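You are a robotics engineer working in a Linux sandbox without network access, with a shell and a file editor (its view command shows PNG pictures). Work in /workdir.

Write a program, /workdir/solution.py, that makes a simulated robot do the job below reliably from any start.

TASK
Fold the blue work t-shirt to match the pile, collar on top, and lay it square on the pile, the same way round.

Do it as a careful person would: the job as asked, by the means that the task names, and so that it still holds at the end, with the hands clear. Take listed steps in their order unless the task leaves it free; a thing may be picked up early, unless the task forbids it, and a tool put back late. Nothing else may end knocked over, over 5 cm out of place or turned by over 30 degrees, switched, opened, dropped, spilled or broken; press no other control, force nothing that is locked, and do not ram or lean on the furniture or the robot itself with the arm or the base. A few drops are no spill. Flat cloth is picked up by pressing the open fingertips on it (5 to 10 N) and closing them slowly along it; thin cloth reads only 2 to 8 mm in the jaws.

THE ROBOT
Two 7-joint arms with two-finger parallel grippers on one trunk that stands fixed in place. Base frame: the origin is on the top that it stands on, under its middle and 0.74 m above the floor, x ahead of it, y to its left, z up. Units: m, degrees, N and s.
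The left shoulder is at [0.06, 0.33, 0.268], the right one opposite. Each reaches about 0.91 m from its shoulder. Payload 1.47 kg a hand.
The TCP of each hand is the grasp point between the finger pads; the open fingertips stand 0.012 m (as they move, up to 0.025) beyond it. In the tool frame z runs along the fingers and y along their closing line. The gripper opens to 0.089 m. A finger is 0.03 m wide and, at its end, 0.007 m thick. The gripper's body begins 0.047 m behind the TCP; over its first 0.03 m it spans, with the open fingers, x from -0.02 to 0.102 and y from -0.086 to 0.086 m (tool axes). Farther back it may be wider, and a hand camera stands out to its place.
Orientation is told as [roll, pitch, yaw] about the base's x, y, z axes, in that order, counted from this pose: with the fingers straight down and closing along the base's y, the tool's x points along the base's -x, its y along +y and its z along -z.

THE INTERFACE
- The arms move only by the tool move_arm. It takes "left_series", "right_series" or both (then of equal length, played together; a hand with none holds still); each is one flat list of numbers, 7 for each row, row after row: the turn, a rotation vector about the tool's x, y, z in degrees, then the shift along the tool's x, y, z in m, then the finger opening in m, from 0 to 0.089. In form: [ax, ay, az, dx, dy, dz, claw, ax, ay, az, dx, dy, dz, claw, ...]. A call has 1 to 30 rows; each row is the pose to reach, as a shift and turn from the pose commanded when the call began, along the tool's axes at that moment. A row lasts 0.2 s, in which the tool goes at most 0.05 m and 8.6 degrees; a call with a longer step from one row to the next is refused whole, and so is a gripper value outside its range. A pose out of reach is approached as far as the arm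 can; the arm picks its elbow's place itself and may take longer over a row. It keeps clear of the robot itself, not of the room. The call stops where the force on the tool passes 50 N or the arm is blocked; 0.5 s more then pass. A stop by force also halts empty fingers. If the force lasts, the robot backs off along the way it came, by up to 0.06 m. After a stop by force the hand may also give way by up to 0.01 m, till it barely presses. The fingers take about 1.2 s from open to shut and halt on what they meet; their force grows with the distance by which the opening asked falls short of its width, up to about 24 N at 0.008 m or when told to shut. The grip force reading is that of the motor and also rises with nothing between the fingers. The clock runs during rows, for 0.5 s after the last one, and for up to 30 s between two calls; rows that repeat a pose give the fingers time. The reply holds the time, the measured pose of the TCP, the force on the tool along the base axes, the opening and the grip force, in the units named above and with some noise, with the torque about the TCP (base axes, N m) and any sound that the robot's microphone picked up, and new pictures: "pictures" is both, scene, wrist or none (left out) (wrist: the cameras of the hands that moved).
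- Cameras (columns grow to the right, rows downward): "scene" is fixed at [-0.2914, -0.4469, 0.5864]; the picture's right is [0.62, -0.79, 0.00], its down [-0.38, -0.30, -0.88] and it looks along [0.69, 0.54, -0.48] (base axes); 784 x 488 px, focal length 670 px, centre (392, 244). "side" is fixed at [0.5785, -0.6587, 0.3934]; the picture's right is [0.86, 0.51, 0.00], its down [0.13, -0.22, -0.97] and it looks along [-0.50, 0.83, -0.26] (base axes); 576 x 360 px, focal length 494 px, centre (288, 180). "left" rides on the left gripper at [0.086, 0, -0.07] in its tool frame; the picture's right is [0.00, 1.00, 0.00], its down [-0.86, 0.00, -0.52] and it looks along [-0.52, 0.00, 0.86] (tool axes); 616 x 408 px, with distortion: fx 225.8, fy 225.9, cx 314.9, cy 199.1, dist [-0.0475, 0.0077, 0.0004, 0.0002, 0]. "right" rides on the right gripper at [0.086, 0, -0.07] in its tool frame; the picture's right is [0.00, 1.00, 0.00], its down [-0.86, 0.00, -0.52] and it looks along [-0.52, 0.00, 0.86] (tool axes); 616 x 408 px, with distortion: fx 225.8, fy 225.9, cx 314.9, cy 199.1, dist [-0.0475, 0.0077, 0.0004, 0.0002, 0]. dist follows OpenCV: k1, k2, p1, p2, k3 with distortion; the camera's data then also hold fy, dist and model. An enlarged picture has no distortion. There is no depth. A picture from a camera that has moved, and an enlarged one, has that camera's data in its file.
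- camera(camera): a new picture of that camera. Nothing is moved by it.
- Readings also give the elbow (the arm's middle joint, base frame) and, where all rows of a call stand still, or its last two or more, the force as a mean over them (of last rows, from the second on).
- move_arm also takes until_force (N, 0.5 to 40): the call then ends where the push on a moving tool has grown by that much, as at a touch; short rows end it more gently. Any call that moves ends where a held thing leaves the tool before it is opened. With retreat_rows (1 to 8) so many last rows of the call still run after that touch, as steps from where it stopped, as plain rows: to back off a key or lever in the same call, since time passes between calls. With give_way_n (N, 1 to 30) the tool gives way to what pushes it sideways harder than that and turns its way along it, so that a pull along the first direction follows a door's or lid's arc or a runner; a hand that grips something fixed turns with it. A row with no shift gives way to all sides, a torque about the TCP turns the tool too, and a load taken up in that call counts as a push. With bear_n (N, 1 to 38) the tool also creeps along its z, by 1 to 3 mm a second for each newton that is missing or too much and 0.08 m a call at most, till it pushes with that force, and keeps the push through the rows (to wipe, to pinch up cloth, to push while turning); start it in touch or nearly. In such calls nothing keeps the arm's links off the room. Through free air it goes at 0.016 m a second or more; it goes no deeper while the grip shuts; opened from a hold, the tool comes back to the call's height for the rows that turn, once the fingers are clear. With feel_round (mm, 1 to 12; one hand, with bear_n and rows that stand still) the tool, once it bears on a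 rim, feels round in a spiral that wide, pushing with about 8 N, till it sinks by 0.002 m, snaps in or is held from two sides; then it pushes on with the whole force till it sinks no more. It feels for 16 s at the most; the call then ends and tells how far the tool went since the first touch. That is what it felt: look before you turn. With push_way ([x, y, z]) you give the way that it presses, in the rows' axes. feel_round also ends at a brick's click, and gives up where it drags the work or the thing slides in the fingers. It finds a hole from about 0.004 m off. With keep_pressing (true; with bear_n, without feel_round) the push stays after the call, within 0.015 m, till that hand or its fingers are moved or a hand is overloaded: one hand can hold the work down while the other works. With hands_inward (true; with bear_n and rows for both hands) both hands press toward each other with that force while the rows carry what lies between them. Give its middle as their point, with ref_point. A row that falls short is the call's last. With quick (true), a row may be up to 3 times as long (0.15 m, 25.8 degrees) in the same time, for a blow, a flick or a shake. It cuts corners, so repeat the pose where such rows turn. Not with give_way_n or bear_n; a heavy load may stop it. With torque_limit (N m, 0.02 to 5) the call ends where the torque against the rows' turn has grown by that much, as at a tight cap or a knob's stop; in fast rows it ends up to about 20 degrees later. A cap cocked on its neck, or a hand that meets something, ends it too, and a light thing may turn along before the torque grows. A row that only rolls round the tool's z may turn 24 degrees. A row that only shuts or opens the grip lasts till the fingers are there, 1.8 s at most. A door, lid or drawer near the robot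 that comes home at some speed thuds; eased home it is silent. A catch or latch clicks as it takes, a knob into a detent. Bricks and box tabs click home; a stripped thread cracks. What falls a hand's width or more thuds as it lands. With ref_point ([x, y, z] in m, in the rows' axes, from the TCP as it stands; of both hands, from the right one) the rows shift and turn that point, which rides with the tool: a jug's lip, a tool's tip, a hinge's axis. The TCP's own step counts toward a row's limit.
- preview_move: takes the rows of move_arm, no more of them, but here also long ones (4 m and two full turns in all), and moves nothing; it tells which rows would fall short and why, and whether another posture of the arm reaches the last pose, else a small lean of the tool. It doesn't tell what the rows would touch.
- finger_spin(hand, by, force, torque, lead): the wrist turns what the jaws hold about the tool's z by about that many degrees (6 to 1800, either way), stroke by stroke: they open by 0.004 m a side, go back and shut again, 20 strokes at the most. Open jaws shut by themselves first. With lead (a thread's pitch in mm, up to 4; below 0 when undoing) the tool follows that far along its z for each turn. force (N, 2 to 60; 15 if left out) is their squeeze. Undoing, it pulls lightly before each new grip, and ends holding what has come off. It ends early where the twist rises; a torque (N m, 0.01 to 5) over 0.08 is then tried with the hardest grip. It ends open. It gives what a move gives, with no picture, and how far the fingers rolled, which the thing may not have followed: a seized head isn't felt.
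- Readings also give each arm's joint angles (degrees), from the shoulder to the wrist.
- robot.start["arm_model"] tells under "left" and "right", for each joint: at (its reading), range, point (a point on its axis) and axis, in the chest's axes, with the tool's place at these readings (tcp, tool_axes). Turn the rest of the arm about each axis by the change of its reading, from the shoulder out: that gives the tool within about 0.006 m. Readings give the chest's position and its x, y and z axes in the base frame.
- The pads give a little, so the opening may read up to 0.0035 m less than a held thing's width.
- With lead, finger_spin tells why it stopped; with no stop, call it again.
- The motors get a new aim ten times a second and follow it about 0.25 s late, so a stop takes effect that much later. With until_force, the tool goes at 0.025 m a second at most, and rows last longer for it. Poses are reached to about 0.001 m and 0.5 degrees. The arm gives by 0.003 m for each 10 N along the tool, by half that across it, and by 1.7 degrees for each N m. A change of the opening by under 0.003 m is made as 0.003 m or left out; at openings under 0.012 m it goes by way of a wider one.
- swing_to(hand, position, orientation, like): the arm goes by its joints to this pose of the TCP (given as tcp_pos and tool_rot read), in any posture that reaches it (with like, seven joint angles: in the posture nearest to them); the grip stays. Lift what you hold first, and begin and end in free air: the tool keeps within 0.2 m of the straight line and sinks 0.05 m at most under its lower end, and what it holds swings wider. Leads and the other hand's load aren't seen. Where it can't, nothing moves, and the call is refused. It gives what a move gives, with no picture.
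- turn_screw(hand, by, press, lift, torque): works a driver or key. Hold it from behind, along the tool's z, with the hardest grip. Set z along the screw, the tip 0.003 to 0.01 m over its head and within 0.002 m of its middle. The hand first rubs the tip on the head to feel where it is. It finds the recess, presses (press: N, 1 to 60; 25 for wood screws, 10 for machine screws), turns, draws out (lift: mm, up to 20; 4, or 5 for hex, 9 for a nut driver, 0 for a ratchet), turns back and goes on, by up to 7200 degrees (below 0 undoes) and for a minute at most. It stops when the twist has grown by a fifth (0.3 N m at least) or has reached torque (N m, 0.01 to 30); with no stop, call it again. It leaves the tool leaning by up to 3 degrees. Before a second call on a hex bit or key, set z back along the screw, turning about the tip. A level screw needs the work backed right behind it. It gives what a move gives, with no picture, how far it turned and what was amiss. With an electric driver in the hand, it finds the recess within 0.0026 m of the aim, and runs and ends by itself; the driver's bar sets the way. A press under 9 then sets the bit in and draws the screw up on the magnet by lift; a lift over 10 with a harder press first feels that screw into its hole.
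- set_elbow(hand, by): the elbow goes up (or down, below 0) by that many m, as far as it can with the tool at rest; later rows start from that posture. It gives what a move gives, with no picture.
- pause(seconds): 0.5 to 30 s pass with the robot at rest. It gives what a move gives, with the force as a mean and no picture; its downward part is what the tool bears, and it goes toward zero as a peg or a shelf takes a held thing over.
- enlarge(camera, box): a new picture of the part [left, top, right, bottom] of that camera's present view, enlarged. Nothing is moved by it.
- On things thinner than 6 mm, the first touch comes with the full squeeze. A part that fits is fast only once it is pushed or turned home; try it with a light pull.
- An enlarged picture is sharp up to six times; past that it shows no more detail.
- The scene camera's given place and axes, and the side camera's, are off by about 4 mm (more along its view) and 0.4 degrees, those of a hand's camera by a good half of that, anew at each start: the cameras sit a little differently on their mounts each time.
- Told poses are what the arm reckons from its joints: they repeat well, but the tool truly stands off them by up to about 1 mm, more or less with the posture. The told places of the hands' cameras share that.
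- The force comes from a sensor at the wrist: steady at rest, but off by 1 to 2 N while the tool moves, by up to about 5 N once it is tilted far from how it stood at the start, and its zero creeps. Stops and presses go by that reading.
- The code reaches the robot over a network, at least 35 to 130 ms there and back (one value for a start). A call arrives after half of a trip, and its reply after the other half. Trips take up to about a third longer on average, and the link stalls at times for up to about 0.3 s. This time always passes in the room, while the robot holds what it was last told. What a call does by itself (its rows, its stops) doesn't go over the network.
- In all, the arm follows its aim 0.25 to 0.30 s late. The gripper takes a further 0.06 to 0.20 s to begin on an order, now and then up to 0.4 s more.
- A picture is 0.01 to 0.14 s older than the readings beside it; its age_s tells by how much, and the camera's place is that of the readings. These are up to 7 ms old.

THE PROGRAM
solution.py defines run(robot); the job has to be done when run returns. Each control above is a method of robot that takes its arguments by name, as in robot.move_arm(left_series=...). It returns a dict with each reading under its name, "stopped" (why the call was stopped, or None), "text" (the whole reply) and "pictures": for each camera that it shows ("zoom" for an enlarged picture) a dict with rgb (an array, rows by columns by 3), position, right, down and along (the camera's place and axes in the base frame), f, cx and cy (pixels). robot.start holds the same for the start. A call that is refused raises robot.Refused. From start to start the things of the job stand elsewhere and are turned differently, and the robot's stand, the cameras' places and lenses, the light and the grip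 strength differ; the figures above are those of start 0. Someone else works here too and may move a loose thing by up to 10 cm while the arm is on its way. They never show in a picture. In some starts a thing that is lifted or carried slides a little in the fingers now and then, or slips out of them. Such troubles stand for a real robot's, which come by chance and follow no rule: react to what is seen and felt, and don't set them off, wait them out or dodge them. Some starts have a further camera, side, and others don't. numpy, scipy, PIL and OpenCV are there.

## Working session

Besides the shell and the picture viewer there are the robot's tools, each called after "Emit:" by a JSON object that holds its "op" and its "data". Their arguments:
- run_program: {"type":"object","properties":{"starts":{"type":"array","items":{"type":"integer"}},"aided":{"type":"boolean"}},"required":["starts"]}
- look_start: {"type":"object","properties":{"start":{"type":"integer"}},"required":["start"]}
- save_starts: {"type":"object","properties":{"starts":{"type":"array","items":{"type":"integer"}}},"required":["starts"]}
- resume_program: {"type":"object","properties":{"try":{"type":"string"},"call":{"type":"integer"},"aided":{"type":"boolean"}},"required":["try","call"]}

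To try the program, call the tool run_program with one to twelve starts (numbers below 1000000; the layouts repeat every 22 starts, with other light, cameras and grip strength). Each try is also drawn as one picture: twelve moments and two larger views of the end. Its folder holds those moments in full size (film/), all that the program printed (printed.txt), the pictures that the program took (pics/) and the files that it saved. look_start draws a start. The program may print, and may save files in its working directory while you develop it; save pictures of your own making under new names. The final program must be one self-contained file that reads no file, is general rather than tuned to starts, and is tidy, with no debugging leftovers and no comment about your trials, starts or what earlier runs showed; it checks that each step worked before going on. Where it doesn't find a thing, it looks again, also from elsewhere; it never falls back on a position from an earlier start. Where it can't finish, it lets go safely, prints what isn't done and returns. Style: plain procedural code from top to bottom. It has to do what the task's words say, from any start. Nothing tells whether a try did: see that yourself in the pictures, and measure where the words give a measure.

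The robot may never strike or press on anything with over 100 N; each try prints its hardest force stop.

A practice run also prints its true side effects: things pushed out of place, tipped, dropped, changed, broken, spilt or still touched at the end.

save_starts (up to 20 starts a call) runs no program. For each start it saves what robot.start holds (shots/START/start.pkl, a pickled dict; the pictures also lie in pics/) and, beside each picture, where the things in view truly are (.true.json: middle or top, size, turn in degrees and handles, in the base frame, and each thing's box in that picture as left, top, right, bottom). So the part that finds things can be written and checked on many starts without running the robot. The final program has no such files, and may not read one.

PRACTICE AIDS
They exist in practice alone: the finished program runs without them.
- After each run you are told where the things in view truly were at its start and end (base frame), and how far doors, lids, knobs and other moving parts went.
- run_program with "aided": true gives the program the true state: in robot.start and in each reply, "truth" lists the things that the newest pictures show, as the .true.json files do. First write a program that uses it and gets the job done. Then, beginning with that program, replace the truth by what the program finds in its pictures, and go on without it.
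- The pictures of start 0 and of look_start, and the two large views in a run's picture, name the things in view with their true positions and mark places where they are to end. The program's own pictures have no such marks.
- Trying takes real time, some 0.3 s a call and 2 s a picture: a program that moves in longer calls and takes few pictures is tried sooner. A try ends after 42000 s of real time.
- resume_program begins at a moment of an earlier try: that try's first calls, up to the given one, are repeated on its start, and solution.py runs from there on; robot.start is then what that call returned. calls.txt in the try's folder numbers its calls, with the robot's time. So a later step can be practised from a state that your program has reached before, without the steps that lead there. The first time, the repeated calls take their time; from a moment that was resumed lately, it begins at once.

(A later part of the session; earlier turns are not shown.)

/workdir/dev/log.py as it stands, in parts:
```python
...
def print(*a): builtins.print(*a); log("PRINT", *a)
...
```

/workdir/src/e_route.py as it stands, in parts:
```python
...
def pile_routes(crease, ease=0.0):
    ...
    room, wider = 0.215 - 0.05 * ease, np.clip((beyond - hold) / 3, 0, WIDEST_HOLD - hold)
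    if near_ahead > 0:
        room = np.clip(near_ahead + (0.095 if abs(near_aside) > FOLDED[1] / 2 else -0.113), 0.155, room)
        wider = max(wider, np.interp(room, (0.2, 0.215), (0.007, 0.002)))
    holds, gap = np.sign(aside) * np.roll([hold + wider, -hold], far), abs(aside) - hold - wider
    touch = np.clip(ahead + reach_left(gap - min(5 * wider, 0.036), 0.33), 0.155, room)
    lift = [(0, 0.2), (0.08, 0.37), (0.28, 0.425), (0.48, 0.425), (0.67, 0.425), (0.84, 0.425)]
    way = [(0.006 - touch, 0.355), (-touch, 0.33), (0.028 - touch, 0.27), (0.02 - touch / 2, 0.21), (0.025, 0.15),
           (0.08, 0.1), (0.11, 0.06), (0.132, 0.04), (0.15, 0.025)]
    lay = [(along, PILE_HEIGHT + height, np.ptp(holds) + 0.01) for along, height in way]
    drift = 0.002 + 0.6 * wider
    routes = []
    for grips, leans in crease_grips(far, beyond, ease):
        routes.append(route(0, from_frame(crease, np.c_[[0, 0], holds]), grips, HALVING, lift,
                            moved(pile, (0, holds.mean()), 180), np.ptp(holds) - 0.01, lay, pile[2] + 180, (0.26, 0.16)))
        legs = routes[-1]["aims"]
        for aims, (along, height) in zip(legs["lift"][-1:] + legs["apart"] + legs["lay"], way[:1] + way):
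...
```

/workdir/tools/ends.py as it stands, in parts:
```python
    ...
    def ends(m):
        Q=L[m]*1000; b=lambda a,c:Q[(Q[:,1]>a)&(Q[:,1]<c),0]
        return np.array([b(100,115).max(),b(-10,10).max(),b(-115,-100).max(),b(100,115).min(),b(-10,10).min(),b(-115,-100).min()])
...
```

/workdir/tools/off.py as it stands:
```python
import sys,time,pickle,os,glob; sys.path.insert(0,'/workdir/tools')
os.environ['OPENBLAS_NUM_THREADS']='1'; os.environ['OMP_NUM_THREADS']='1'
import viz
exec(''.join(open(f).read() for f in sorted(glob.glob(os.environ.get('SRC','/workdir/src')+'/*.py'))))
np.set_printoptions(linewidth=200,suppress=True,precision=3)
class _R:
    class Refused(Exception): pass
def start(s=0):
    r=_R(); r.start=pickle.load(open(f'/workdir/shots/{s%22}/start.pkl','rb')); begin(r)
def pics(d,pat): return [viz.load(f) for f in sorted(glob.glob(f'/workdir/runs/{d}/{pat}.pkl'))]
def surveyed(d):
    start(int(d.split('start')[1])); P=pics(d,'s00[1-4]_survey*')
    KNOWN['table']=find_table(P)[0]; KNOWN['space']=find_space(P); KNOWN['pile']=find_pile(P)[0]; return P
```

```bash
cd /workdir && cat src/b_plan.py src/c_move.py
```

```text
# ---------------------------------------------------------------- planning for the arms

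# The robot as balls. Those of the left arm: the joint they ride on, their place from it
# with all joints at zero, and their radius. The right arm is its mirror image.
ARM_BALLS = np.array([
    [0, .005, .012, 0, .057], [1, 0, -.07, 0, .064], [1, .005, -.07, .1, .064], [1, 0, 0, .11, .053],
    [1, 0, 0, .19, .05], [2, .047, -.028, 0, .055], [3, 0, .072, -.005, .056], [3, -.071, .062, .076, .057],
    [3, -.08, 0, .08, .055], [3, -.075, 0, .15, .051], [4, 0, .01, -.13, .042], [4, 0, .053, -.07, .036],
    [4, 0, .048, 0, .047], [5, 0, -.013, 0, .047], [5, -.076, 0, -.005, .045], [5, -.076, 0, .06, .045],
    [6, 0, 0, .035, .05], [6, 0, .052, .09, .03], [6, 0, -.052, .09, .03], [6, -.05, 0, .03, .015],
    [6, -.088, 0, .075, .022], [6, .045, 0, .045, .027], [6, 0, 0, .14, .02]])
RIDES_ON, RADII = ARM_BALLS[:, 0].astype(int), ARM_BALLS[:, 4]
STAND_BALLS = np.array([[.06, y, z, .062] for y in (.33, -.33) for z in (.03, .1, .17)]
                       + [[0, 0, .04, .055], [.05, 0, .1, .04], [-.05, 0, .1, .055]]
                       + [[.018 - .24 * z, 0, z, .027] for z in np.arange(.16, .85, .05)]
                       + [[-.18, y, .85, .05] for y in (.045, -.045)])
MARGIN = 0.018

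# How firmly an aim holds a hand to its place, to level fingertips, to its twist, to its lean
# and to its distance from the other hand, and how firmly it keeps the arm off the hanging strip.
EXACT = (300, 60, 60, 60, 0, 0)
PASSING = (300, 0, 0, 30, 0, 0)
PINCHING = (500, 60, 30, 4, 0, 0)
HALVING = (500, 60, 30, 10, 0, 0)
PLUCKING = (300, 60, 1.5, 3, 0, 0)
LAYING = (200, 3, 6, 1, 500, 0)
ARCHING = (200, 3, 5, 2.2, 500, 80)
CARRYING = (50, 1, 3.5, 0.7, 500, 0)
LEAVING = (30, 1, 2, 0.7, 0, 0)


def aim(tip, facing, firmness, lean=0.0):
    """A hand's aim: its fingertips' place, the bearing of its camera side and its lean that way."""
    return np.array([*tip, facing, lean, *firmness], float)


def aimed_axes(aims):
    turns = np.stack([aims[..., 3], -aims[..., 4]], -1).reshape(-1, 2)
    axes = Rotation.from_euler("ZY", turns, degrees=True).as_matrix() * [1, -1, -1]
    return axes.reshape(aims.shape[:-1] + (3, 3))


def arm_chain(side, angles):
    """Joint places, the links' turns, fingertip and tool axes of one arm for rows of joint angles."""
    model = KNOWN["arms"][side]
    turn, shift = np.tile(np.eye(3), (len(angles), 1, 1)), KNOWN["chest"]
    places, turns = [], []
    for axis, point, change in zip(model["axis"], model["point"], (angles - model["at"]).T):
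        places.append(turn @ point + shift)
        turn = turn @ Rotation.from_rotvec(np.outer(change, axis), degrees=True).as_matrix()
        turns.append(turn)
        shift = places[-1] - turn @ point
    tool = turn @ model["tool_axes"].T
    return np.stack(places, 1), np.stack(turns, 1), turn @ model["tcp"] + shift + FINGERTIP * tool[:, :, 2], tool


def held_point(tip, tool):
    """Held cloth hangs from a place a little behind the tips of leaning fingers, toward their upper edge."""
    return tip + np.concatenate([-0.014 * tool[..., :2, 2], 0.005 * tool[..., 2:, 0] ** 2], -1)


def overlap(balls, radii, others, other_radii):
    """How deep each ball lies in the others."""
    squares = ((balls ** 2).sum(-1)[..., None] + (others ** 2).sum(-1)[..., None, :]
               - 2 * balls @ np.swapaxes(others, -1, -2))
    depths = np.maximum(radii[:, None] + other_radii - np.sqrt(np.abs(squares)), 0)
    return np.sqrt(np.einsum("...i,...i", depths, depths))


def faults(postures, aims, caution):
    """All that is amiss with each posture of both arms: missed aims, joint limits and lack of room.

    The caution tells how many times the usual margin is kept.
    """
    wanted, margin = aimed_axes(aims), caution * MARGIN
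    terms, both, tips = [], [], []
    for side in (0, 1):
        angles, firmness = postures[:, side], aims[:, side, 5:]
        places, turns, tip, tool = arm_chain(side, angles)
        tip, askew = held_point(tip, tool), tool - wanted[:, side]
        terms += [firmness[:, :1] * (tip - aims[:, side, :3]), firmness[:, 1:2] * askew[:, 2:, 1],
                  firmness[:, 2:3] * askew[:, :2, 1], firmness[:, 3:4] * askew[:, :, 2]]
        low, high = KNOWN["arms"][side]["range"].T + min(caution, 1) * np.array([[8, 8, 8, 38, 8, 8, 8], [-8] * 7])
        terms += [0.5 * (angles - np.clip(angles, low, high)), 0.004 * min(caution, 1) * angles[:, [2, 4]]]
        balls = places[:, RIDES_ON] + np.einsum("nbij,bj->nbi", turns[:, RIDES_ON], KNOWN["arms"][side]["balls"])
        off_pile = np.hypot(np.maximum(outside(KNOWN["pile"], FOLDED + 0.03, balls), 0),
                            np.maximum(balls[..., 2] - PILE_HEIGHT - 0.04 * (RIDES_ON < 4), 0))
        terms += [100 * np.maximum(RADII + 0.8 * margin - np.minimum(balls[..., 2], off_pile), 0),
                  170 * np.maximum(RADII[4:] + margin - looked_up(KNOWN["space"], balls[:, 4:]), 0),
                  130 * overlap(balls[:, 4:], RADII[4:] + 1.4 * margin, STAND_BALLS[:, :3], STAND_BALLS[:, 3]),
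                  150 * overlap(balls[:, 11:], RADII[11:] + min(margin, MARGIN), balls[:, :5], RADII[:5])]
        both.append(balls)
        tips.append(tip)
    spread = np.linalg.norm(tips[0] - tips[1], axis=1, keepdims=True)
    for side, balls in enumerate(both):
        ways, across = balls[:, 2:11] - (tips[0] + tips[1])[:, None] / 2, ((tips[0] - tips[1]) / spread)[:, None]
        ways -= across * np.clip((ways * across).sum(-1, keepdims=True), -FOLDED[1] / 2, FOLDED[1] / 2)
        ways[..., 2] = np.maximum(ways[..., 2], 0)
        terms.append(aims[:, side, 10:] * np.maximum(RADII[2:11] + 0.025 - np.linalg.norm(ways, axis=-1), 0))
    stretch = spread - np.linalg.norm(aims[:, 0, :3] - aims[:, 1, :3], axis=1, keepdims=True)
    padded = RADII + margin * np.where(RIDES_ON < 6, 0.8, 0.5)
    return np.concatenate(terms + [aims[:, :, 9:10].min(1) * stretch, 130 * overlap(both[0], padded, both[1], padded)], 1)


def effects(side, angles):
    """How each joint of an arm shifts the fingertip and turns the tool, for rows of joint angles."""
    places, turns, tip, _ = arm_chain(side, angles)
    axes = np.einsum("nkij,kj->nki", turns, KNOWN["arms"][side]["axis"])
    return np.concatenate([np.cross(axes, tip[:, None] - places), axes], 2)


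def step_weights(postures, stiffness):
    """The cost of the steps between postures, as a quadratic form.

    Rows move an arm by the least change of its joints, so a step that swings the elbow about a
    resting tool cannot be had and weighs heavily.
    """
    count = len(postures) - 1
    blocks = np.zeros((count, 2, 7, count, 2, 7))
    for side in (0, 1):
        for step, idle in enumerate(np.linalg.svd(effects(side, halved(postures)[1::2, side]))[0][:, :, 6]):
            blocks[step, side, :, step, side] = stiffness[0] * np.eye(7) + stiffness[1] * np.outer(idle, idle)
    steps = np.kron(np.diff(np.eye(count + 1), axis=0), np.eye(14))
    return steps.T @ blocks.reshape(14 * count, -1) @ steps


def halved(run):
    """A run of aims or postures with a further one in the middle of each step."""
    return np.insert(run, range(1, len(run)), (run[1:] + run[:-1]) / 2, 0)


def solve(aims, postures, rounds=25, movable=True, stiffness=(4e-4, 0.06), caution=1):
    """Improve a run of postures toward a run of aims by damped least squares; gives cost and postures.

    Halfway between two postures only the room counts.
    """
    def cost_of(run):
        return (faults(halved(run), aims, caution) ** 2).sum() + run.ravel() @ weights @ run.ravel()

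    count, damping = len(aims), 0.03
    aims = np.insert(aims, range(1, count), 0, 0)
    halving = sparse.kron(halved(np.eye(count)), sparse.eye(14), "csr")
    free = np.repeat(np.broadcast_to(movable, (count, 2)), 7)
    nudges = 0.01 * np.eye(15)[:, 1:].reshape(15, 2, 7)
    for _ in range(rounds):
        weights = step_weights(postures, stiffness)
        nudged = (halved(postures)[:, None] + nudges).reshape(-1, 2, 7)
        terms = faults(nudged, np.repeat(aims, 15, 0), caution).reshape(len(aims), 15, -1)
        slopes = (terms[:, 1:] - terms[:, :1]) / 0.01
        gradient = halving.T @ (slopes @ terms[:, 0, :, None]).ravel() + weights @ postures.ravel()
        curvature = halving.T @ block_diag(*(slopes @ slopes.transpose(0, 2, 1))) @ halving + weights
        curvature = curvature[np.ix_(free, free)]
        cost = cost_of(postures)
        while damping < 1e3:
            better = postures.copy()
            better.ravel()[free] -= np.linalg.solve(curvature + damping * np.eye(free.sum()), gradient[free])
            if cost_of(better) < cost:
                postures, damping = better, damping / 3
                break
            damping *= 5
        else:
            break
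    return cost_of(postures), postures


def first_guess(aims):
    """Postures near the aims, with each elbow straight above its arm."""
    bends = np.array(list(itertools.product(range(-100, 100, 8), range(36, 174, 8), range(-10, 170, 8))))
    samples = np.zeros((len(bends), 7))
    samples[:, [1, 3, 5]] = bends
    postures = np.zeros((len(aims), 2, 7))
    for side in (0, 1):
        places, _, tip, tool = arm_chain(side, samples)
        way = aims[:, side, :2] - places[0, 0, :2]
        misses = np.hypot(tip[:, 0] - places[0, 0, 0] - np.linalg.norm(way, axis=1)[:, None], tip[:, 2] - aims[:, side, 2:3])
        misses += np.maximum(0.15 - np.hypot(places[:, 4, 0] - places[0, 0, 0], np.maximum(places[:, 4, 2] - 0.3, 0)), 0)
        postures[:, side] = samples[np.argmin(12 * misses + np.abs(tool[:, 0, 2] - 0.15) + tool[:, 2, 2], 1)]
        sense = KNOWN["arms"][side]["axis"][0, 2]
        postures[:, side, 0] = sense * bearing(way)
        postures[:, side, 6] = np.clip(sense * np.unwrap(wrapped(bearing(way) - aims[:, side, 3]), period=360), -165, 165)
    return postures


def tracked(aims, posture):
    """Postures for a run of aims, each found from the one before, and the first from a posture near it."""
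    run = [solve(aims[[0, 0]], np.array([posture] * 2), 6)[1][0]]
    for step in zip(aims, aims[1:]):
        run.append(solve(np.array(step), np.array([run[-1]] * 2), 4, [[False], [True]])[1][1])
    return np.array(run)


def as_followed(run):
    """The postures, four to a step, that the arms take when rows lead the hands through the poses of a run."""
    marks = np.arange(len(run))
    rows = halved(halved(marks * 1.0))
    taken = np.repeat(run[:1], len(rows), 0)
    for side in (0, 1):
        _, _, tips, tools = arm_chain(side, run[:, side])
        tips, tools = halved(halved(tips)), Slerp(marks, Rotation.from_matrix(tools))(rows).as_matrix()
        angles = run[:1, side]
        for row in range(1, len(rows)):
            _, _, tip, tool = arm_chain(side, angles)
            step = np.r_[tips[row] - tip[0], Rotation.from_matrix(tools[row] @ tool[0].T).as_rotvec()]
            effect = effects(side, angles)[0]
            angles = angles + np.degrees(effect @ np.linalg.solve(effect.T @ effect + 1e-4 * np.eye(6), step))
            taken[row, side] = angles
    return taken


def crowding(postures, caution):
    """The worst lack of room in any of some postures."""
    return (faults(postures, np.zeros((len(postures), 2, 11)), caution) ** 2).sum(1).max()


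# ---------------------------------------------------------------- moving

def call(control, **arguments):
    """Use a control of the robot and keep its readings."""
    reply = getattr(KNOWN["robot"], control)(**arguments)
    if "left_tcp_pos" in reply:
        KNOWN["reply"] = reply
    return reply


def readings(name):
    return np.array([KNOWN["reply"][f"{hand}_{name}"] for hand in HANDS], float)


def pose_now(side):
    """The TCP and the tool's axes as last read."""
    return (readings("tcp_pos")[side],
            Rotation.from_euler("xyz", readings("tool_rot")[side], degrees=True).as_matrix() * [-1, 1, -1])


def tips_now():
    return np.array([place + FINGERTIP * axes[:, 2] for place, axes in map(pose_now, (0, 1))])


def tips_of(postures):
    return np.stack([arm_chain(side, postures[:, side])[2] for side in (0, 1)], 1)


def rows_through(postures, pace, turn):
    """The series that lead the hands through the poses of a run of postures, in rows of that size at most."""
    shifts, turns = [], []
    for side in (0, 1):
        place, axes = pose_now(side)
        _, _, tips, tools = arm_chain(side, postures[:, side])
        shifts.append(np.r_[[np.zeros(3)], (tips - FINGERTIP * tools[:, :, 2] - place) @ axes])
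        turns.append(Rotation.from_matrix(np.r_[[np.eye(3)], axes.T @ tools]))
    sizes = [np.linalg.norm(np.diff(shift, axis=0), axis=1) / pace for shift in shifts]
    sizes += [np.degrees((each[:-1].inv() * each[1:]).magnitude()) / turn for each in turns]
    marks = np.r_[0, np.cumsum(np.max(sizes, 0) // 1 + 1)]
    rows = np.arange(1, marks[-1] + 1)
    return {f"{hand}_series": np.column_stack(
        [Slerp(marks, each)(rows).as_rotvec(degrees=True), *[np.interp(rows, marks, axis) for axis in shift.T],
         np.full(len(rows), KNOWN["jaws"])]).ravel().tolist() for hand, shift, each in zip(HANDS, shifts, turns)}


def follow(postures, pace=0.04):
    """Move the hands through a run of postures, in as few calls as will do."""
    while len(postures):
        for count in range(len(postures), 0, -1):
            series = rows_through(postures[:count], pace, 8.2)
            if all(len(rows) <= 30 * 7 for rows in series.values()):
                break
        stopped = call("move_arm", **series)["stopped"]
        if stopped and "held thing" in stopped and KNOWN["plan"] is None:
            continue
        if stopped:
            raise Setback(f"a move was stopped: {stopped}")
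        if np.linalg.norm(tips_of(postures)[count - 1] - tips_now(), axis=1).max() > 0.025:
            raise Setback("a move fell short")
        postures = postures[count:]


def shortfall(postures):
    """By how much the robot says it would miss the poses of a run of postures."""
    text = call("preview_move", **rows_through(postures, np.inf, np.inf))["text"]
    return max(map(float, re.findall(r"short by (\d+\.?\d*) m", text)), default=0.0)


def set_jaws(openings, **options):
    """Run the jaws through some openings while the hands stand still."""
    rows = [number for opening in openings for number in (0, 0, 0, 0, 0, 0, float(opening))]
    KNOWN["jaws"] = float(openings[-1])
    call("move_arm", left_series=rows, right_series=rows, **options)


def swing(posture):
    """Swing the arms, one after the other, to a posture in free air."""
    for side in (1, 0):
        if np.abs(readings("joint angles") - posture)[side].max() < 4:
            continue
        _, _, tip, tool = arm_chain(side, posture[None, side])
        turn = Rotation.from_matrix(tool[0] * [-1, 1, -1]).as_euler("xyz", degrees=True)
        stopped = call("swing_to", hand=HANDS[side], position=(tip[0] - FINGERTIP * tool[0, :, 2]).tolist(),
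                       orientation=turn.tolist(), like=posture[side].tolist())["stopped"]
        if stopped:
            raise Setback(f"a swing was stopped: {stopped}")


def rest_aims(lean=5.0, outward=0.0):
    """Aims high over the table, from where the hands' cameras overlook it."""
    return np.array([aim((0.365 + 0.003 * lean, 0.24 * sign, 0.525), outward * sign, EXACT, lean) for sign in (1, -1)])


def posture_for(aims):
    aims = np.array([aims, aims])
    return solve(aims, first_guess(aims))[1][0]


def way_up(posture, steps=8):
    """A run of postures by which rows lead from a posture to the resting places, however the hands face there."""
    aims = np.zeros((steps + 1, 2, 11))
    aims[-1] = [aim(each[:3], 0, PASSING) for each in rest_aims()]
    straight = np.linspace(posture, posture_for(rest_aims()), steps + 1)
    straight[..., 6] = posture[:, 6]
    return solve(aims, straight, 30, np.arange(steps + 1)[:, None] > 0, (2e-3, 1.0), 2)[1]


def withdraw():
    """Take both hands, open, to their resting places, unless they are there."""
    KNOWN["jaws"] = WIDE_OPEN
    if np.linalg.norm(readings("tcp_pos") - rest_aims()[:, :3], axis=1).max() > 0.1:
        follow(way_up(readings("joint angles"))[1:])


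def set_out(posture):
    """Go to a posture by way of the resting places, where elbows and wrists are swung to suit it."""
    withdraw()
    run = way_up(posture)[::-1]
    swing(run[0])
    follow(run[1:])


def hand_pictures(sides=(0, 1)):
    return [call("camera", camera=HANDS[side])["pictures"][HANDS[side]] for side in sides]


def pinch(opening):
    """Press the open fingertips on the cloth and shut them slowly along it."""
    closing = np.linspace(opening, 0, int(opening / 0.014) + 2)
    set_jaws([opening, opening, *closing], bear_n=9.0)


def check_grip(least):
    for hand, width in zip(HANDS, readings("gripper_width")):
        if width < least:
            raise Setback(f"the {hand} hand does not hold the cloth")
```

```bash
cd /workdir && cat src/d_see.py; grep -n "CREASE_BEHIND" src/*.py; grep -nE "open\(|imwrite|pickle|truth|start[0-9]|TODO|print\(" solution.py
```

```text
# ---------------------------------------------------------------- seeing

# The shirts are bluer than the first of these tints, the table is less blue than the second.
BLUE, WOOD = 0.13, -0.07


def seen_at(picture, values, places, height):
    """Values over a hand's picture, read at places of that height; NaN out of view and behind the open jaws."""
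    rays = np.concatenate([places, np.full(places.shape[:-1] + (1,), height)], -1) - picture["position"]
    depth = np.maximum(rays @ picture["along"], 1e-3)
    x, y = np.clip(rays @ picture["right"] / depth, -2.5, 2.5), np.clip(rays @ picture["down"] / depth, -1.5, 1.5)
    hidden = (y > 0.74) | ((y > 0.16) & (np.abs(x) > 0.3) & (np.abs(x) < 0.55 + 1.4 * y))
    k1, k2, p1, p2, k3 = picture.get("dist", [0] * 5)
    square = x * x + y * y
    scale = 1 + square * (k1 + square * (k2 + square * k3))
    column = picture["cx"] + picture["f"] * (x * scale + 2 * p1 * x * y + p2 * (square + 2 * x * x))
    row = picture["cy"] + picture.get("fy", picture["f"]) * (y * scale + p1 * (square + 2 * y * y) + 2 * p2 * x * y)
    read = ndimage.map_coordinates(values, [row - 0.5, column - 0.5], order=1, cval=np.nan)
    return np.where(hidden, np.nan, read)


def blueness(picture, places, height):
    """The tint at some places, freed of the picture's colour cast by way of the wood, the warmest colour in view."""
    red, _, blue = np.moveaxis(picture["rgb"].astype(float), 2, 0)
    tint = (blue - red) / (blue + red + 20)
    cast = np.percentile(ndimage.uniform_filter(tint, 9), 4) + 0.235
    return seen_at(picture, tint - np.clip(cast, -0.1, 0.1), places, height)


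def blend(pictures, layers, places):
    """One map from a map per picture, each counting most straight under its camera; zero where none sees."""
    weights = np.array([np.isfinite(layer) / (0.05 + ((places - picture["position"][:2]) ** 2).sum(-1)) ** 3
                        for picture, layer in zip(pictures, layers)])
    return (weights * np.nan_to_num(layers)).sum(0) / np.maximum(weights.sum(0), 1e-9)


def blue_map(pictures, places, height):
    return blend(pictures, [blueness(picture, places, height) for picture in pictures], places)


def depth_in(area):
    """How far each cell lies inside an area; below zero outside it."""
    return (ndimage.distance_transform_edt(area) - ndimage.distance_transform_edt(~area)) * CELL


def without_notches(area):
    return depth_in(depth_in(area) > -0.02) >= 0.02


def best_rectangle(scores, size):
    """The frame of the rectangle of that size that gathers the most of a map over the grid, and its mean."""
    def best_at(angle):
        frame = np.array([0.3, 0.0, angle])
        cells = np.float32((from_frame(frame, patch) - GRID[0, 0]) / CELL)
        means = cv2.blur(cv2.remap(smooth, cells[..., 1], cells[..., 0], cv2.INTER_LINEAR), window,
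                         borderType=cv2.BORDER_CONSTANT)
        return means.max(), *from_frame(frame, patch[means >= means.max() - 1e-4].mean(0)), angle

    step = 0.005
    smooth = cv2.GaussianBlur(np.float32(scores), (0, 0), 1.5)
    patch = np.stack(np.meshgrid(*[np.arange(-1.1, 1.1, step)] * 2, indexing="ij"), -1)
    window = tuple(int(side / step) // 2 * 2 + 1 for side in size[::-1])
    rough = max(best_at(angle) for angle in range(0, 180, 2))[3]
    mean, *frame = max(best_at(angle) for angle in rough + np.arange(-2, 2.1, 0.5))
    return np.array(frame), mean


def find_table(pictures):
    """The table is the rectangle across whose edges the warm colour of the wood falls off most."""
    slopes = []
    for picture in pictures:
        tint = blueness(picture, GRID, 0.0)
        slope = np.gradient(ndimage.gaussian_filter(np.where(tint > BLUE, np.nan, tint), 2), CELL)
        slopes.append(slope / np.hypot(np.hypot(*slope), 3.0))
    outflow = sum(np.gradient(blend(pictures, [slope[axis] for slope in slopes], GRID), CELL, axis=axis)
                  for axis in (0, 1))
    frame, mean = best_rectangle(outflow, TABLE)
    return frame, mean * TABLE.prod() / (2 * TABLE.sum())


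def find_space(pictures):
    """How far each cell lies inside the space for the arms: the table, the robot's place and where grainy floor shows."""
    table = outside(KNOWN["table"], TABLE, GRID)
    clear = table < 0.02
    for picture in pictures:
        light = np.log(picture["rgb"].sum(-1) + 30.0)
        grain = ndimage.median_filter(np.abs(ndimage.gaussian_laplace(light, 1.2))[::2, ::2], 7)
        grain = seen_at(picture, cv2.resize(grain, light.shape[::-1]), GRID, 0.0)
        clear |= grain > 1.25 * np.nanmedian(grain[table < 0])
    clear = ndimage.gaussian_filter(clear * 1.0, 0.015 / CELL) > 0.5
    own = np.all(np.abs(GRID) < (0.22, 0.48), -1)
    free = (table < 0) | own | (depth_in(clear) > 0.075)
    return ndimage.gaussian_filter(depth_in(free), 3)


def find_pile(pictures):
    """The pile is the blue rectangle with free edges; its frame points to the collar, away from the lettering."""
    tint = blue_map(pictures, GRID, PILE_HEIGHT - 0.01)
    blue = ndimage.binary_fill_holes(tint > BLUE) * 1.0
    frame, _ = best_rectangle(blue - 0.9 * ndimage.gaussian_filter(blue, 0.03 / CELL), FOLDED)
    filled = blue[outside(frame, FOLDED, GRID) < 0].mean()
    inner = outside(frame, FOLDED, GRID) < -0.045
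    printed = inner & (tint < 0.7 * np.median(tint[inner]))
    if printed.sum() < 50:
        return frame, 0.0
    if to_frame(frame, GRID[printed])[:, 0].mean() > 0:
        frame[2] = wrapped(frame[2] + 180)
    return frame, filled


def find_shirt(pictures, height):
    """The cells that the shirt covers: the largest blue patch on the table beside the pile, if there is one."""
    tint = blue_map(pictures, GRID, height)
    tint[(outside(KNOWN["table"], TABLE, GRID) > 0.04) | (outside(KNOWN["pile"], FOLDED, GRID) < 0.025)] = 0
    patches, count = ndimage.label(ndimage.binary_opening(tint > BLUE, iterations=2))
    areas = np.bincount(patches.ravel())[1:] * CELL ** 2
    if not count or areas.max() < 0.02:
        return None
    return ndimage.binary_fill_holes(patches == 1 + areas.argmax())


def farthest(cloth, angle):
    """The point of the shirt that lies farthest toward a bearing."""
    points = GRID[cloth]
    reach = points @ heading(angle)
    return points[reach > reach.max() - CELL].mean(0)


def just_inside(cloth, ends):
    """Places a finger's width inside some ends of the shirt."""
    points = GRID[cloth]
    return np.array([points[np.linalg.norm(points - end, axis=1) < 0.048].mean(0) for end in ends])


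def far_ends(cloth):
    """The two ends of the shirt, the way it is longest."""
    points = GRID[cloth]
    angle = max(range(0, 180, 3), key=lambda angle: np.ptp(points @ heading(angle)))
    return np.array([farthest(cloth, angle), farthest(cloth, angle + 180)])


def corners_toward(cloth, angle):
    """The shirt's corners toward a bearing: the one to the left of that way, then the other."""
    return np.array([farthest(cloth, angle + 32), farthest(cloth, angle - 32)])


def find_shoulder(cloth, angle, sign):
    """The frame between the tips of a collar that lies toward a bearing, as told by the left (1) or the right (-1)
    shoulder, and how far the outline of that shoulder is off its shape."""
    shape = np.array([(-0.017, 0.02), (-0.01, 0.05), (-0.001, 0.072), (-0.009, 0.085), (-0.015, 0.1), (-0.022, 0.12),
                      (-0.032, 0.145), (-0.043, 0.17)]) * [1, sign]
    middle = GRID[cloth].mean(0)
    tries = np.mgrid[-0.05:0.02:0.001, -0.07:0.07:0.002, -20:21:2].reshape(3, -1).T
    tries[:, 0] += (farthest(cloth, angle) - middle) @ heading(angle)
    frames = np.c_[from_frame((*middle, angle), tries), angle + tries[:, 2]]
    misfits = np.sqrt((looked_up(depth_in(cloth), from_frame(frames[:, None], shape)) ** 2).mean(1))
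    return frames[misfits.argmin()], misfits.min()


def creases(pictures, cloth, place):
    """How sharply light and shade change on the cloth about a place."""
    lights = [seen_at(picture, np.log(picture["rgb"].sum(-1) + 30.0), GRID, 0.008) for picture in pictures]
    sharpness = blend(pictures, [np.abs(ndimage.gaussian_laplace(light, 2.5)) for light in lights], GRID)
    return np.percentile(sharpness[(depth_in(cloth) > 0.016) & (np.linalg.norm(GRID - place, axis=-1) < 0.045)], 95)


def edge_along(cloth, start, angle):
    """Where the shirt ends, going from a place on it toward a bearing."""
    ray = start + np.arange(0, 0.5, 0.001)[:, None] * heading(angle)
    return ray[np.argmax(looked_up(cloth * 1.0, ray) < 0.5)]


def find_print(pictures, area, height):
    """The frame of the chest print within an area: the middle of its lettering, pointing to the yellow emblem."""
    tint = blue_map(pictures, GRID[area], height)
    places, pale = GRID[area][tint < 0.72 * np.median(tint)], tint[tint < 0.72 * np.median(tint)]
    if len(places) < 200 or pale.min() > -0.05:
        return None
    emblem = np.median(places[pale < pale.min() / 2], 0)
    letters = places[np.linalg.norm(places - emblem, axis=1) > 0.045]
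    counts = [(np.sum(np.abs((letters - emblem) @ heading(angle) + 0.058) < 0.014), angle) for angle in range(360)]
    letters = letters[np.abs((letters - emblem) @ heading(max(counts)[1]) + 0.058) < 0.02]
    if len(letters) < 100:
        return None
    across = np.linalg.svd(letters - letters.mean(0), full_matrices=False)[2][1]
    frame = np.array([*letters.mean(0), bearing(across * np.sign(across @ (emblem - letters.mean(0))))])
    frame[:2] = from_frame(frame, (0, np.percentile(to_frame(frame, letters)[:, 1], [2, 98]).mean()))
    return frame


src/e_route.py:10:CREASE_BEHIND = 0.108
src/f_steps.py:236:    crease = moved(lettering, (-CREASE_BEHIND, aside - CREASE_BEHIND * slope), np.degrees(slope) / 2)
613:def find_print(pictures, area, height):
933:        lettering = find_print(pictures, inner & (outside(KNOWN["pile"], FOLDED, GRID) < -0.015), PILE_HEIGHT)
1118:    lettering = find_print(pictures, depth_in(cloth) > 0.02, 0.012)
1140:    lettering = find_print(pictures, outside(pile, FOLDED, GRID) < -0.02, PILE_HEIGHT + 0.03)
1157:        print(f"Not done: the shirt does not lie square on the pile; {flaw}.")
1178:    print("Not done: the shirt is not folded and on the pile.")
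1192:            print(f"Setback in {steps[done].__name__}: {setback.args[0]}")
```

```bash
cd /workdir && sed -i 's/^CREASE_BEHIND = 0.108/CREASE_BEHIND = 0.105/; s/(0.11, 0.06), (0.132, 0.04), (0.15, 0.025)\]/(0.112, 0.06), (0.134, 0.04), (0.152, 0.025)]/' src/e_route.py && bash tools/build.sh final && diff solution.py src_049/solution.txt; cp -r src src_051 && cp solution.py src_051/solution.txt
python3 -c "print([(s,s%22) for s in (572,573,575,578,579,580,581,582,585,588,590,592)])"
```

```text
1196 /tmp/main.py
640c640
< CREASE_BEHIND = 0.105
---
> CREASE_BEHIND = 0.108
859c859
<            (0.08, 0.1), (0.112, 0.06), (0.134, 0.04), (0.152, 0.025)]
---
>            (0.08, 0.1), (0.11, 0.06), (0.132, 0.04), (0.15, 0.025)]
[(572, 0), (573, 1), (575, 3), (578, 6), (579, 7), (580, 8), (581, 9), (582, 10), (585, 13), (588, 16), (590, 18), (592, 20)]
```

Emit:
{"op": "run_program", "data": {"starts": [572,573,574,575,576,577,578,579,580,581,582,583]}}

```text
start 572: the program ran to its end; ended at 331 s after 103 calls; force stops 0; side effects: none; picture: runs/051_start572/film.png
truly, at the start (base frame, m): blue work t-shirt middle [0.246, -0.046, 0.019], its own corners (two of the hem, then the upper outer ends) [[0.33, -0.265, 0.002], [0.164, 0.165, 0.001], [0.09, 0.211, 0.021], [0.361, -0.33, 0.013]], the middle of its top edge [0.156, -0.067, 0.015], 30% lying open
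truly, at the end (base frame, m): blue work t-shirt middle [0.209, -0.587, 0.074], its own corners (two of the hem, then the upper outer ends) [[0.05, -0.65, 0.068], [0.054, -0.531, 0.066], [0.116, -0.576, 0.075], [0.135, -0.534, 0.083]], the middle of its top edge [0.034, -0.591, 0.061], 27% lying open

start 573: the program ran to its end; ended at 346 s after 103 calls; force stops 0; side effects: none; picture: runs/051_start573/film.png
truly, at the start (base frame, m): blue work t-shirt middle [0.218, 0.029, 0.022], its own corners (two of the hem, then the upper outer ends) [[0.403, -0.118, 0.002], [0.044, 0.171, 0.002], [-0.056, 0.157, 0.02], [0.461, -0.167, 0.009]], the middle of its top edge [0.208, 0.021, 0.047], 28% lying open; folded work t-shirt middle [0.596, -0.427, 0.049], turned 127.0 degrees; folded work t-shirt middle [0.58, -0.424, 0.029], turned 129.0 degrees; folded work t-shirt middle [0.58, -0.432, 0.009], turned 126.0 degrees
truly, at the end (base frame, m): blue work t-shirt middle [0.615, -0.42, 0.074], its own corners (two of the hem, then the upper outer ends) [[0.546, -0.583, 0.06], [0.407, -0.433, 0.073], [0.601, -0.498, 0.096], [0.531, -0.463, 0.066]], the middle of its top edge [0.483, -0.526, 0.061], 26% lying open

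start 574: the program ran to its end; ended at 338 s after 103 calls; force stops 0; side effects: none; picture: runs/051_start574/film.png
truly, at the start (base frame, m): blue work t-shirt middle [0.234, -0.008, 0.019], its own corners (two of the hem, then the upper outer ends) [[0.213, 0.228, 0.002], [0.253, -0.237, 0.002], [0.309, -0.301, 0.017], [0.197, 0.288, 0.016]], the middle of its top edge [0.345, -0.014, 0.011], 30% lying open
truly, at the end (base frame, m): blue work t-shirt middle [0.21, 0.575, 0.073], its own corners (two of the hem, then the upper outer ends) [[0.364, 0.627, 0.064], [0.351, 0.496, 0.063], [0.295, 0.601, 0.076], [0.31, 0.565, 0.067]], the middle of its top edge [0.384, 0.534, 0.061], 27% lying open

start 575: the program ran to its end; ended at 319 s after 98 calls; force stops 0; side effects: none; picture: runs/051_start575/film.png
truly, at the start (base frame, m): blue work t-shirt middle [0.293, 0.327, 0.019], its own corners (two of the hem, then the upper outer ends) [[0.279, 0.09, 0.002], [0.301, 0.55, 0.002], [0.243, 0.627, 0.018], [0.28, 0.023, 0.012]], the middle of its top edge [0.209, 0.361, 0.034], 30% lying open; folded work t-shirt middle [0.362, -0.247, 0.049], turned 95.0 degrees; folded work t-shirt middle [0.353, -0.249, 0.029], turned 96.0 degrees
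truly, at the end (base frame, m): blue work t-shirt middle [0.385, -0.247, 0.072], its own corners (two of the hem, then the upper outer ends) [[0.26, -0.304, 0.077], [0.238, -0.188, 0.075], [0.324, -0.3, 0.093], [0.303, -0.297, 0.072]], the middle of its top edge [0.206, -0.251, 0.061], 28% lying open

start 576: the program ran to its end; ended at 318 s after 98 calls; force stops 0; side effects: none; picture: runs/051_start576/film.png
truly, at the start (base frame, m): blue work t-shirt middle [0.273, 0.305, 0.019], its own corners (two of the hem, then the upper outer ends) [[0.363, 0.087, 0.002], [0.182, 0.511, 0.002], [0.101, 0.564, 0.023], [0.399, 0.023, 0.018]], the middle of its top edge [0.236, 0.299, 0.039], 29% lying open; folded work t-shirt middle [0.37, -0.26, 0.049], turned 88.0 degrees; folded work t-shirt middle [0.36, -0.254, 0.029], turned 90.0 degrees; folded work t-shirt middle [0.354, -0.257, 0.009], turned 87.0 degrees
truly, at the end (base frame, m): blue work t-shirt middle [0.39, -0.26, 0.073], its own corners (two of the hem, then the upper outer ends) [[0.224, -0.368, 0.065], [0.25, -0.223, 0.068], [0.298, -0.246, 0.073], [0.316, -0.198, 0.084]], the middle of its top edge [0.217, -0.261, 0.061], 27% lying open

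start 577: the program ran to its end; ended at 335 s after 103 calls; force stops 0; side effects: none; picture: runs/051_start577/film.png
truly, at the start (base frame, m): blue work t-shirt middle [0.28, 0.023, 0.019], its own corners (two of the hem, then the upper outer ends) [[0.471, -0.121, 0.002], [0.089, 0.144, 0.002], [0.005, 0.136, 0.01], [0.536, -0.15, 0.01]], the middle of its top edge [0.206, -0.06, 0.002], 31% lying open; folded work t-shirt middle [0.547, -0.457, 0.049], turned 142.0 degrees; folded work t-shirt middle [0.542, -0.464, 0.029], turned 143.0 degrees; folded work t-shirt middle [0.544, -0.473, 0.009], turned 141.0 degrees
truly, at the end (base frame, m): blue work t-shirt middle [0.551, -0.44, 0.075], its own corners (two of the hem, then the upper outer ends) [[0.526, -0.602, 0.068], [0.425, -0.507, 0.071], [0.468, -0.494, 0.068], [0.529, -0.547, 0.095]], the middle of its top edge [0.441, -0.577, 0.061], 27% lying open

start 578: the program ran to its end; ended at 333 s after 103 calls; force stops 0; side effects: none; picture: runs/051_start578/film.png
truly, at the start (base frame, m): blue work t-shirt middle [0.207, -0.007, 0.019], its own corners (two of the hem, then the upper outer ends) [[0.198, -0.244, 0.002], [0.221, 0.219, 0.001], [0.162, 0.295, 0.017], [0.202, -0.311, 0.015]], the middle of its top edge [0.122, 0.013, 0.03], 30% lying open; folded work t-shirt middle [0.192, -0.576, 0.049], turned 84.0 degrees; folded work t-shirt middle [0.183, -0.565, 0.029], turned 85.0 degrees; folded work t-shirt middle [0.177, -0.567, 0.009], turned 83.0 degrees
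truly, at the end (base frame, m): blue work t-shirt middle [0.205, -0.572, 0.073], its own corners (two of the hem, then the upper outer ends) [[0.043, -0.663, 0.065], [0.077, -0.493, 0.062], [0.1, -0.581, 0.071], [0.109, -0.562, 0.084]], the middle of its top edge [0.032, -0.542, 0.061], 28% lying open

start 579: the program ran to its end; ended at 343 s after 103 calls; force stops 0; side effects: none; picture: runs/051_start579/film.png
truly, at the start (base frame, m): blue work t-shirt middle [0.222, 0.047, 0.019], its own corners (two of the hem, then the upper outer ends) [[0.221, 0.281, 0.002], [0.236, -0.181, 0.002], [0.296, -0.239, 0.013], [0.207, 0.347, 0.017]], the middle of its top edge [0.305, 0.033, 0.038], 30% lying open
truly, at the end (base frame, m): blue work t-shirt middle [0.21, 0.57, 0.074], its own corners (two of the hem, then the upper outer ends) [[0.31, 0.581, 0.063], [0.251, 0.632, 0.066], [0.33, 0.553, 0.069], [0.294, 0.549, 0.085]], the middle of its top edge [0.445, 0.591, 0.058], 30% lying open
Not done: the shirt does not lie square on the pile; it hangs over by 0.031 m, and its print is 0.010 m and 0 degrees off.

start 580: the program ran to its end; ended at 325 s after 98 calls; force stops 0; side effects: none; picture: runs/051_start580/film.png
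truly, at the start (base frame, m): blue work t-shirt middle [0.283, 0.324, 0.018], its own corners (two of the hem, then the upper outer ends) [[0.195, 0.105, 0.002], [0.36, 0.537, 0.002], [0.333, 0.622, 0.02], [0.182, 0.035, 0.015]], the middle of its top edge [0.196, 0.368, 0.018], 31% lying open; folded work t-shirt middle [0.351, -0.26, 0.049], turned 98.0 degrees; folded work t-shirt middle [0.342, -0.261, 0.029], turned 99.0 degrees; folded work t-shirt middle [0.337, -0.27, 0.009], turned 96.0 degrees
truly, at the end (base frame, m): blue work t-shirt middle [0.371, -0.257, 0.073], its own corners (two of the hem, then the upper outer ends) [[0.237, -0.358, 0.066], [0.215, -0.18, 0.06], [0.293, -0.242, 0.072], [0.306, -0.221, 0.086]], the middle of its top edge [0.196, -0.283, 0.061], 27% lying open

start 581: the program ran to its end; ended at 331 s after 103 calls; force stops 0; side effects: none; picture: runs/051_start581/film.png
truly, at the start (base frame, m): blue work t-shirt middle [0.245, -0.028, 0.02], its own corners (two of the hem, then the upper outer ends) [[0.379, -0.221, 0.002], [0.113, 0.156, 0.002], [0.023, 0.175, 0.022], [0.424, -0.281, 0.011]], the middle of its top edge [0.22, -0.032, 0.048], 29% lying open; folded work t-shirt middle [0.642, -0.33, 0.049], turned 134.0 degrees; folded work t-shirt middle [0.631, -0.332, 0.029], turned 135.0 degrees; folded work t-shirt middle [0.628, -0.339, 0.009], turned 132.0 degrees
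truly, at the end (base frame, m): blue work t-shirt middle [0.661, -0.32, 0.071], its own corners (two of the hem, then the upper outer ends) [[0.6, -0.5, 0.064], [0.527, -0.405, 0.062], [0.61, -0.384, 0.064], [0.569, -0.326, 0.075]], the middle of its top edge [0.536, -0.438, 0.061], 27% lying open

start 582: the program ran to its end; ended at 334 s after 103 calls; force stops 0; side effects: none; picture: runs/051_start582/film.png
truly, at the start (base frame, m): blue work t-shirt middle [0.273, -0.003, 0.02], its own corners (two of the hem, then the upper outer ends) [[0.187, -0.225, 0.002], [0.351, 0.211, 0.002], [0.321, 0.3, 0.016], [0.175, -0.293, 0.017]], the middle of its top edge [0.24, 0.03, 0.058], 28% lying open
truly, at the end (base frame, m): blue work t-shirt middle [0.157, -0.563, 0.075], its own corners (two of the hem, then the upper outer ends) [[-0.006, -0.637, 0.066], [0.04, -0.506, 0.071], [0.068, -0.529, 0.07], [0.088, -0.516, 0.091]], the middle of its top edge [-0.018, -0.586, 0.061], 28% lying open

start 583: the program ran to its end; ended at 339 s after 103 calls; force stops 0; side effects: none; picture: runs/051_start583/film.png
truly, at the start (base frame, m): blue work t-shirt middle [0.277, 0.023, 0.019], its own corners (two of the hem, then the upper outer ends) [[0.437, -0.15, 0.002], [0.125, 0.192, 0.001], [0.034, 0.2, 0.019], [0.487, -0.193, 0.016]], the middle of its top edge [0.2, -0.002, 0.041], 29% lying open; folded work t-shirt middle [0.582, -0.392, 0.049], turned 129.0 degrees; folded work t-shirt middle [0.567, -0.39, 0.029], turned 130.0 degrees
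truly, at the end (base frame, m): blue work t-shirt middle [0.595, -0.375, 0.071], its own corners (two of the hem, then the upper outer ends) [[0.508, -0.517, 0.068], [0.441, -0.436, 0.063], [0.527, -0.442, 0.064], [0.511, -0.394, 0.072]], the middle of its top edge [0.467, -0.491, 0.061], 27% lying open
```

```bash
cd /workdir && python3 tools/final.py '051*' && (python3 tools/table.py '051*' & python3 tools/ends.py '051*' > /tmp/ends.txt; wait; cat /tmp/ends.txt)
```

```text
A0  051/572  sh  144 -136 mid  138 -140 back  130 -144 len  166 -191 | pile sh  138 -138 mid  136 -137 back  132 -137 len  170 -179 | over 16
B1  051/573  sh  146 -135 mid  140 -136 back  134 -136 len  168 -188 | pile sh  138 -138 mid  136 -139 back  132 -140 len  172 -178 | over 13
C2  051/574  sh  143 -146 mid  135 -145 back  131 -136 len  183 -186 | pile sh  139 -139 mid  137 -139 back  133 -138 len  176 -178 | over 18
D3  051/575  sh  136 -145 mid  137 -144 back  137 -139 len  172 -187 | pile sh  137 -138 mid  136 -139 back  131 -140 len  171 -179 | over 13
D4  051/576  sh  150 -134 mid  146 -135 back  125 -137 len  170 -185 | pile sh  139 -138 mid  137 -139 back  133 -140 len  171 -179 | over 13
B5  051/577  sh  133 -158 mid  131 -153 back  129 -138 len  178 -190 | pile sh  138 -140 mid  137 -140 back  132 -141 len  175 -179 | over 19
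A6  051/578  sh  142 -159 mid  136 -151 back  131 -141 len  179 -184 | pile sh  137 -142 mid  136 -139 back  132 -138 len  171 -179 | over 20
C7  051/579  sh  138 -154 mid  135 -145 back  130 -146 len  213 -184 | pile sh  137 -137 mid  136 -137 back  132 -136 len  171 -176 | over 53
D8  051/580  sh  144 -141 mid  146 -144 back  137 -138 len  176 -185 | pile sh  140 -140 mid  139 -140 back  134 -142 len  175 -180 | over 13
B9  051/581  sh  154 -136 mid  148 -136 back  137 -137 len  171 -192 | pile sh  139 -140 mid  137 -139 back  133 -140 len  175 -179 | over 16
A10 051/582  sh  142 -154 mid  141 -155 back  135 -143 len  178 -184 | pile sh  138 -141 mid  137 -141 back  135 -138 len  174 -179 | over 14
B11 051/583  sh  145 -154 mid  138 -148 back  128 -138 len  168 -190 | pile sh  139 -139 mid  137 -139 back  132 -140 len  175 -178 | over 16
A6  051/578 strip 246 top 237 off   7 | sh 301 mid 286 ctr  -8 len 179 ridge  54
A10 051/582 strip 255 top 245 off  -9 | sh 296 mid 296 ctr  -6 len 178 ridge  59
A0  051/572 strip 256 top 251 off  -8 | sh 280 mid 278 ctr   4 len 166 ridge  56
B1  051/573 strip 233 top 223 off  -3 | sh 281 mid 276 ctr   6 len 168 ridge  63
B11 051/583 strip 246 top 238 off   3 | sh 299 mid 286 ctr  -4 len 168 ridge  43
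B5  051/577 strip 249 top 241 off   8 | sh 291 mid 283 ctr -13 len 178 ridge  40
B9  051/581 strip 251 top 243 off   3 | sh 290 mid 284 ctr   9 len 171 ridge  36
C2  051/574 strip 236 top 237 off  -6 | sh 290 mid 280 ctr  -2 len 183 ridge  37
C7  051/579 strip 260 top 251 off -12 | sh 292 mid 280 ctr  -8 len 213 ridge 104
D4  051/576 strip 244 top 241 off  -5 | sh 283 mid 281 ctr   8 len 170 ridge  33
D8  051/580 strip 247 top 241 off  -1 | sh 285 mid 291 ctr   2 len 176 ridge  44
D3  051/575 strip 259 top 238 off   4 | sh 281 mid 281 ctr  -5 len 172 ridge  46
A0  572   -1   -5    1  -15  -12   -5  -16    2 
B1  573    5   -4    1   -8   -7   -6  -10    9 
C2  574    5    4   16   -5   -7   -8    1   13 
D3  575   -2   -5   -4   -3   -7  -12  -10  -13 
D4  576    3   -7    1   -8   -6   -5   -4   18 
B5  577    3   -1    6   -7  -12   -9   -2  -13 
A6  578    7    1   17   -5   -5   -4   -0  -11 
C7  579   21   53   30   -5   -8    0    2   10 
D8  580   13   -5    1   -5   -5   -5   -8   -4 
B9  581    5   -4   -4   -8   -8  -16   -9   -5 
A10 582    5    2    4   -3   -5   -4   -7   12 
B11 583    2   -5   -4  -14   -9  -15  -12   -7 
mean [ 5.6  1.9  5.4 -7.3 -7.8 -7.5 -6.1  0.8]
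sd [ 5.9 15.9 10.   3.5  2.1  4.4  5.3 10.6]
```

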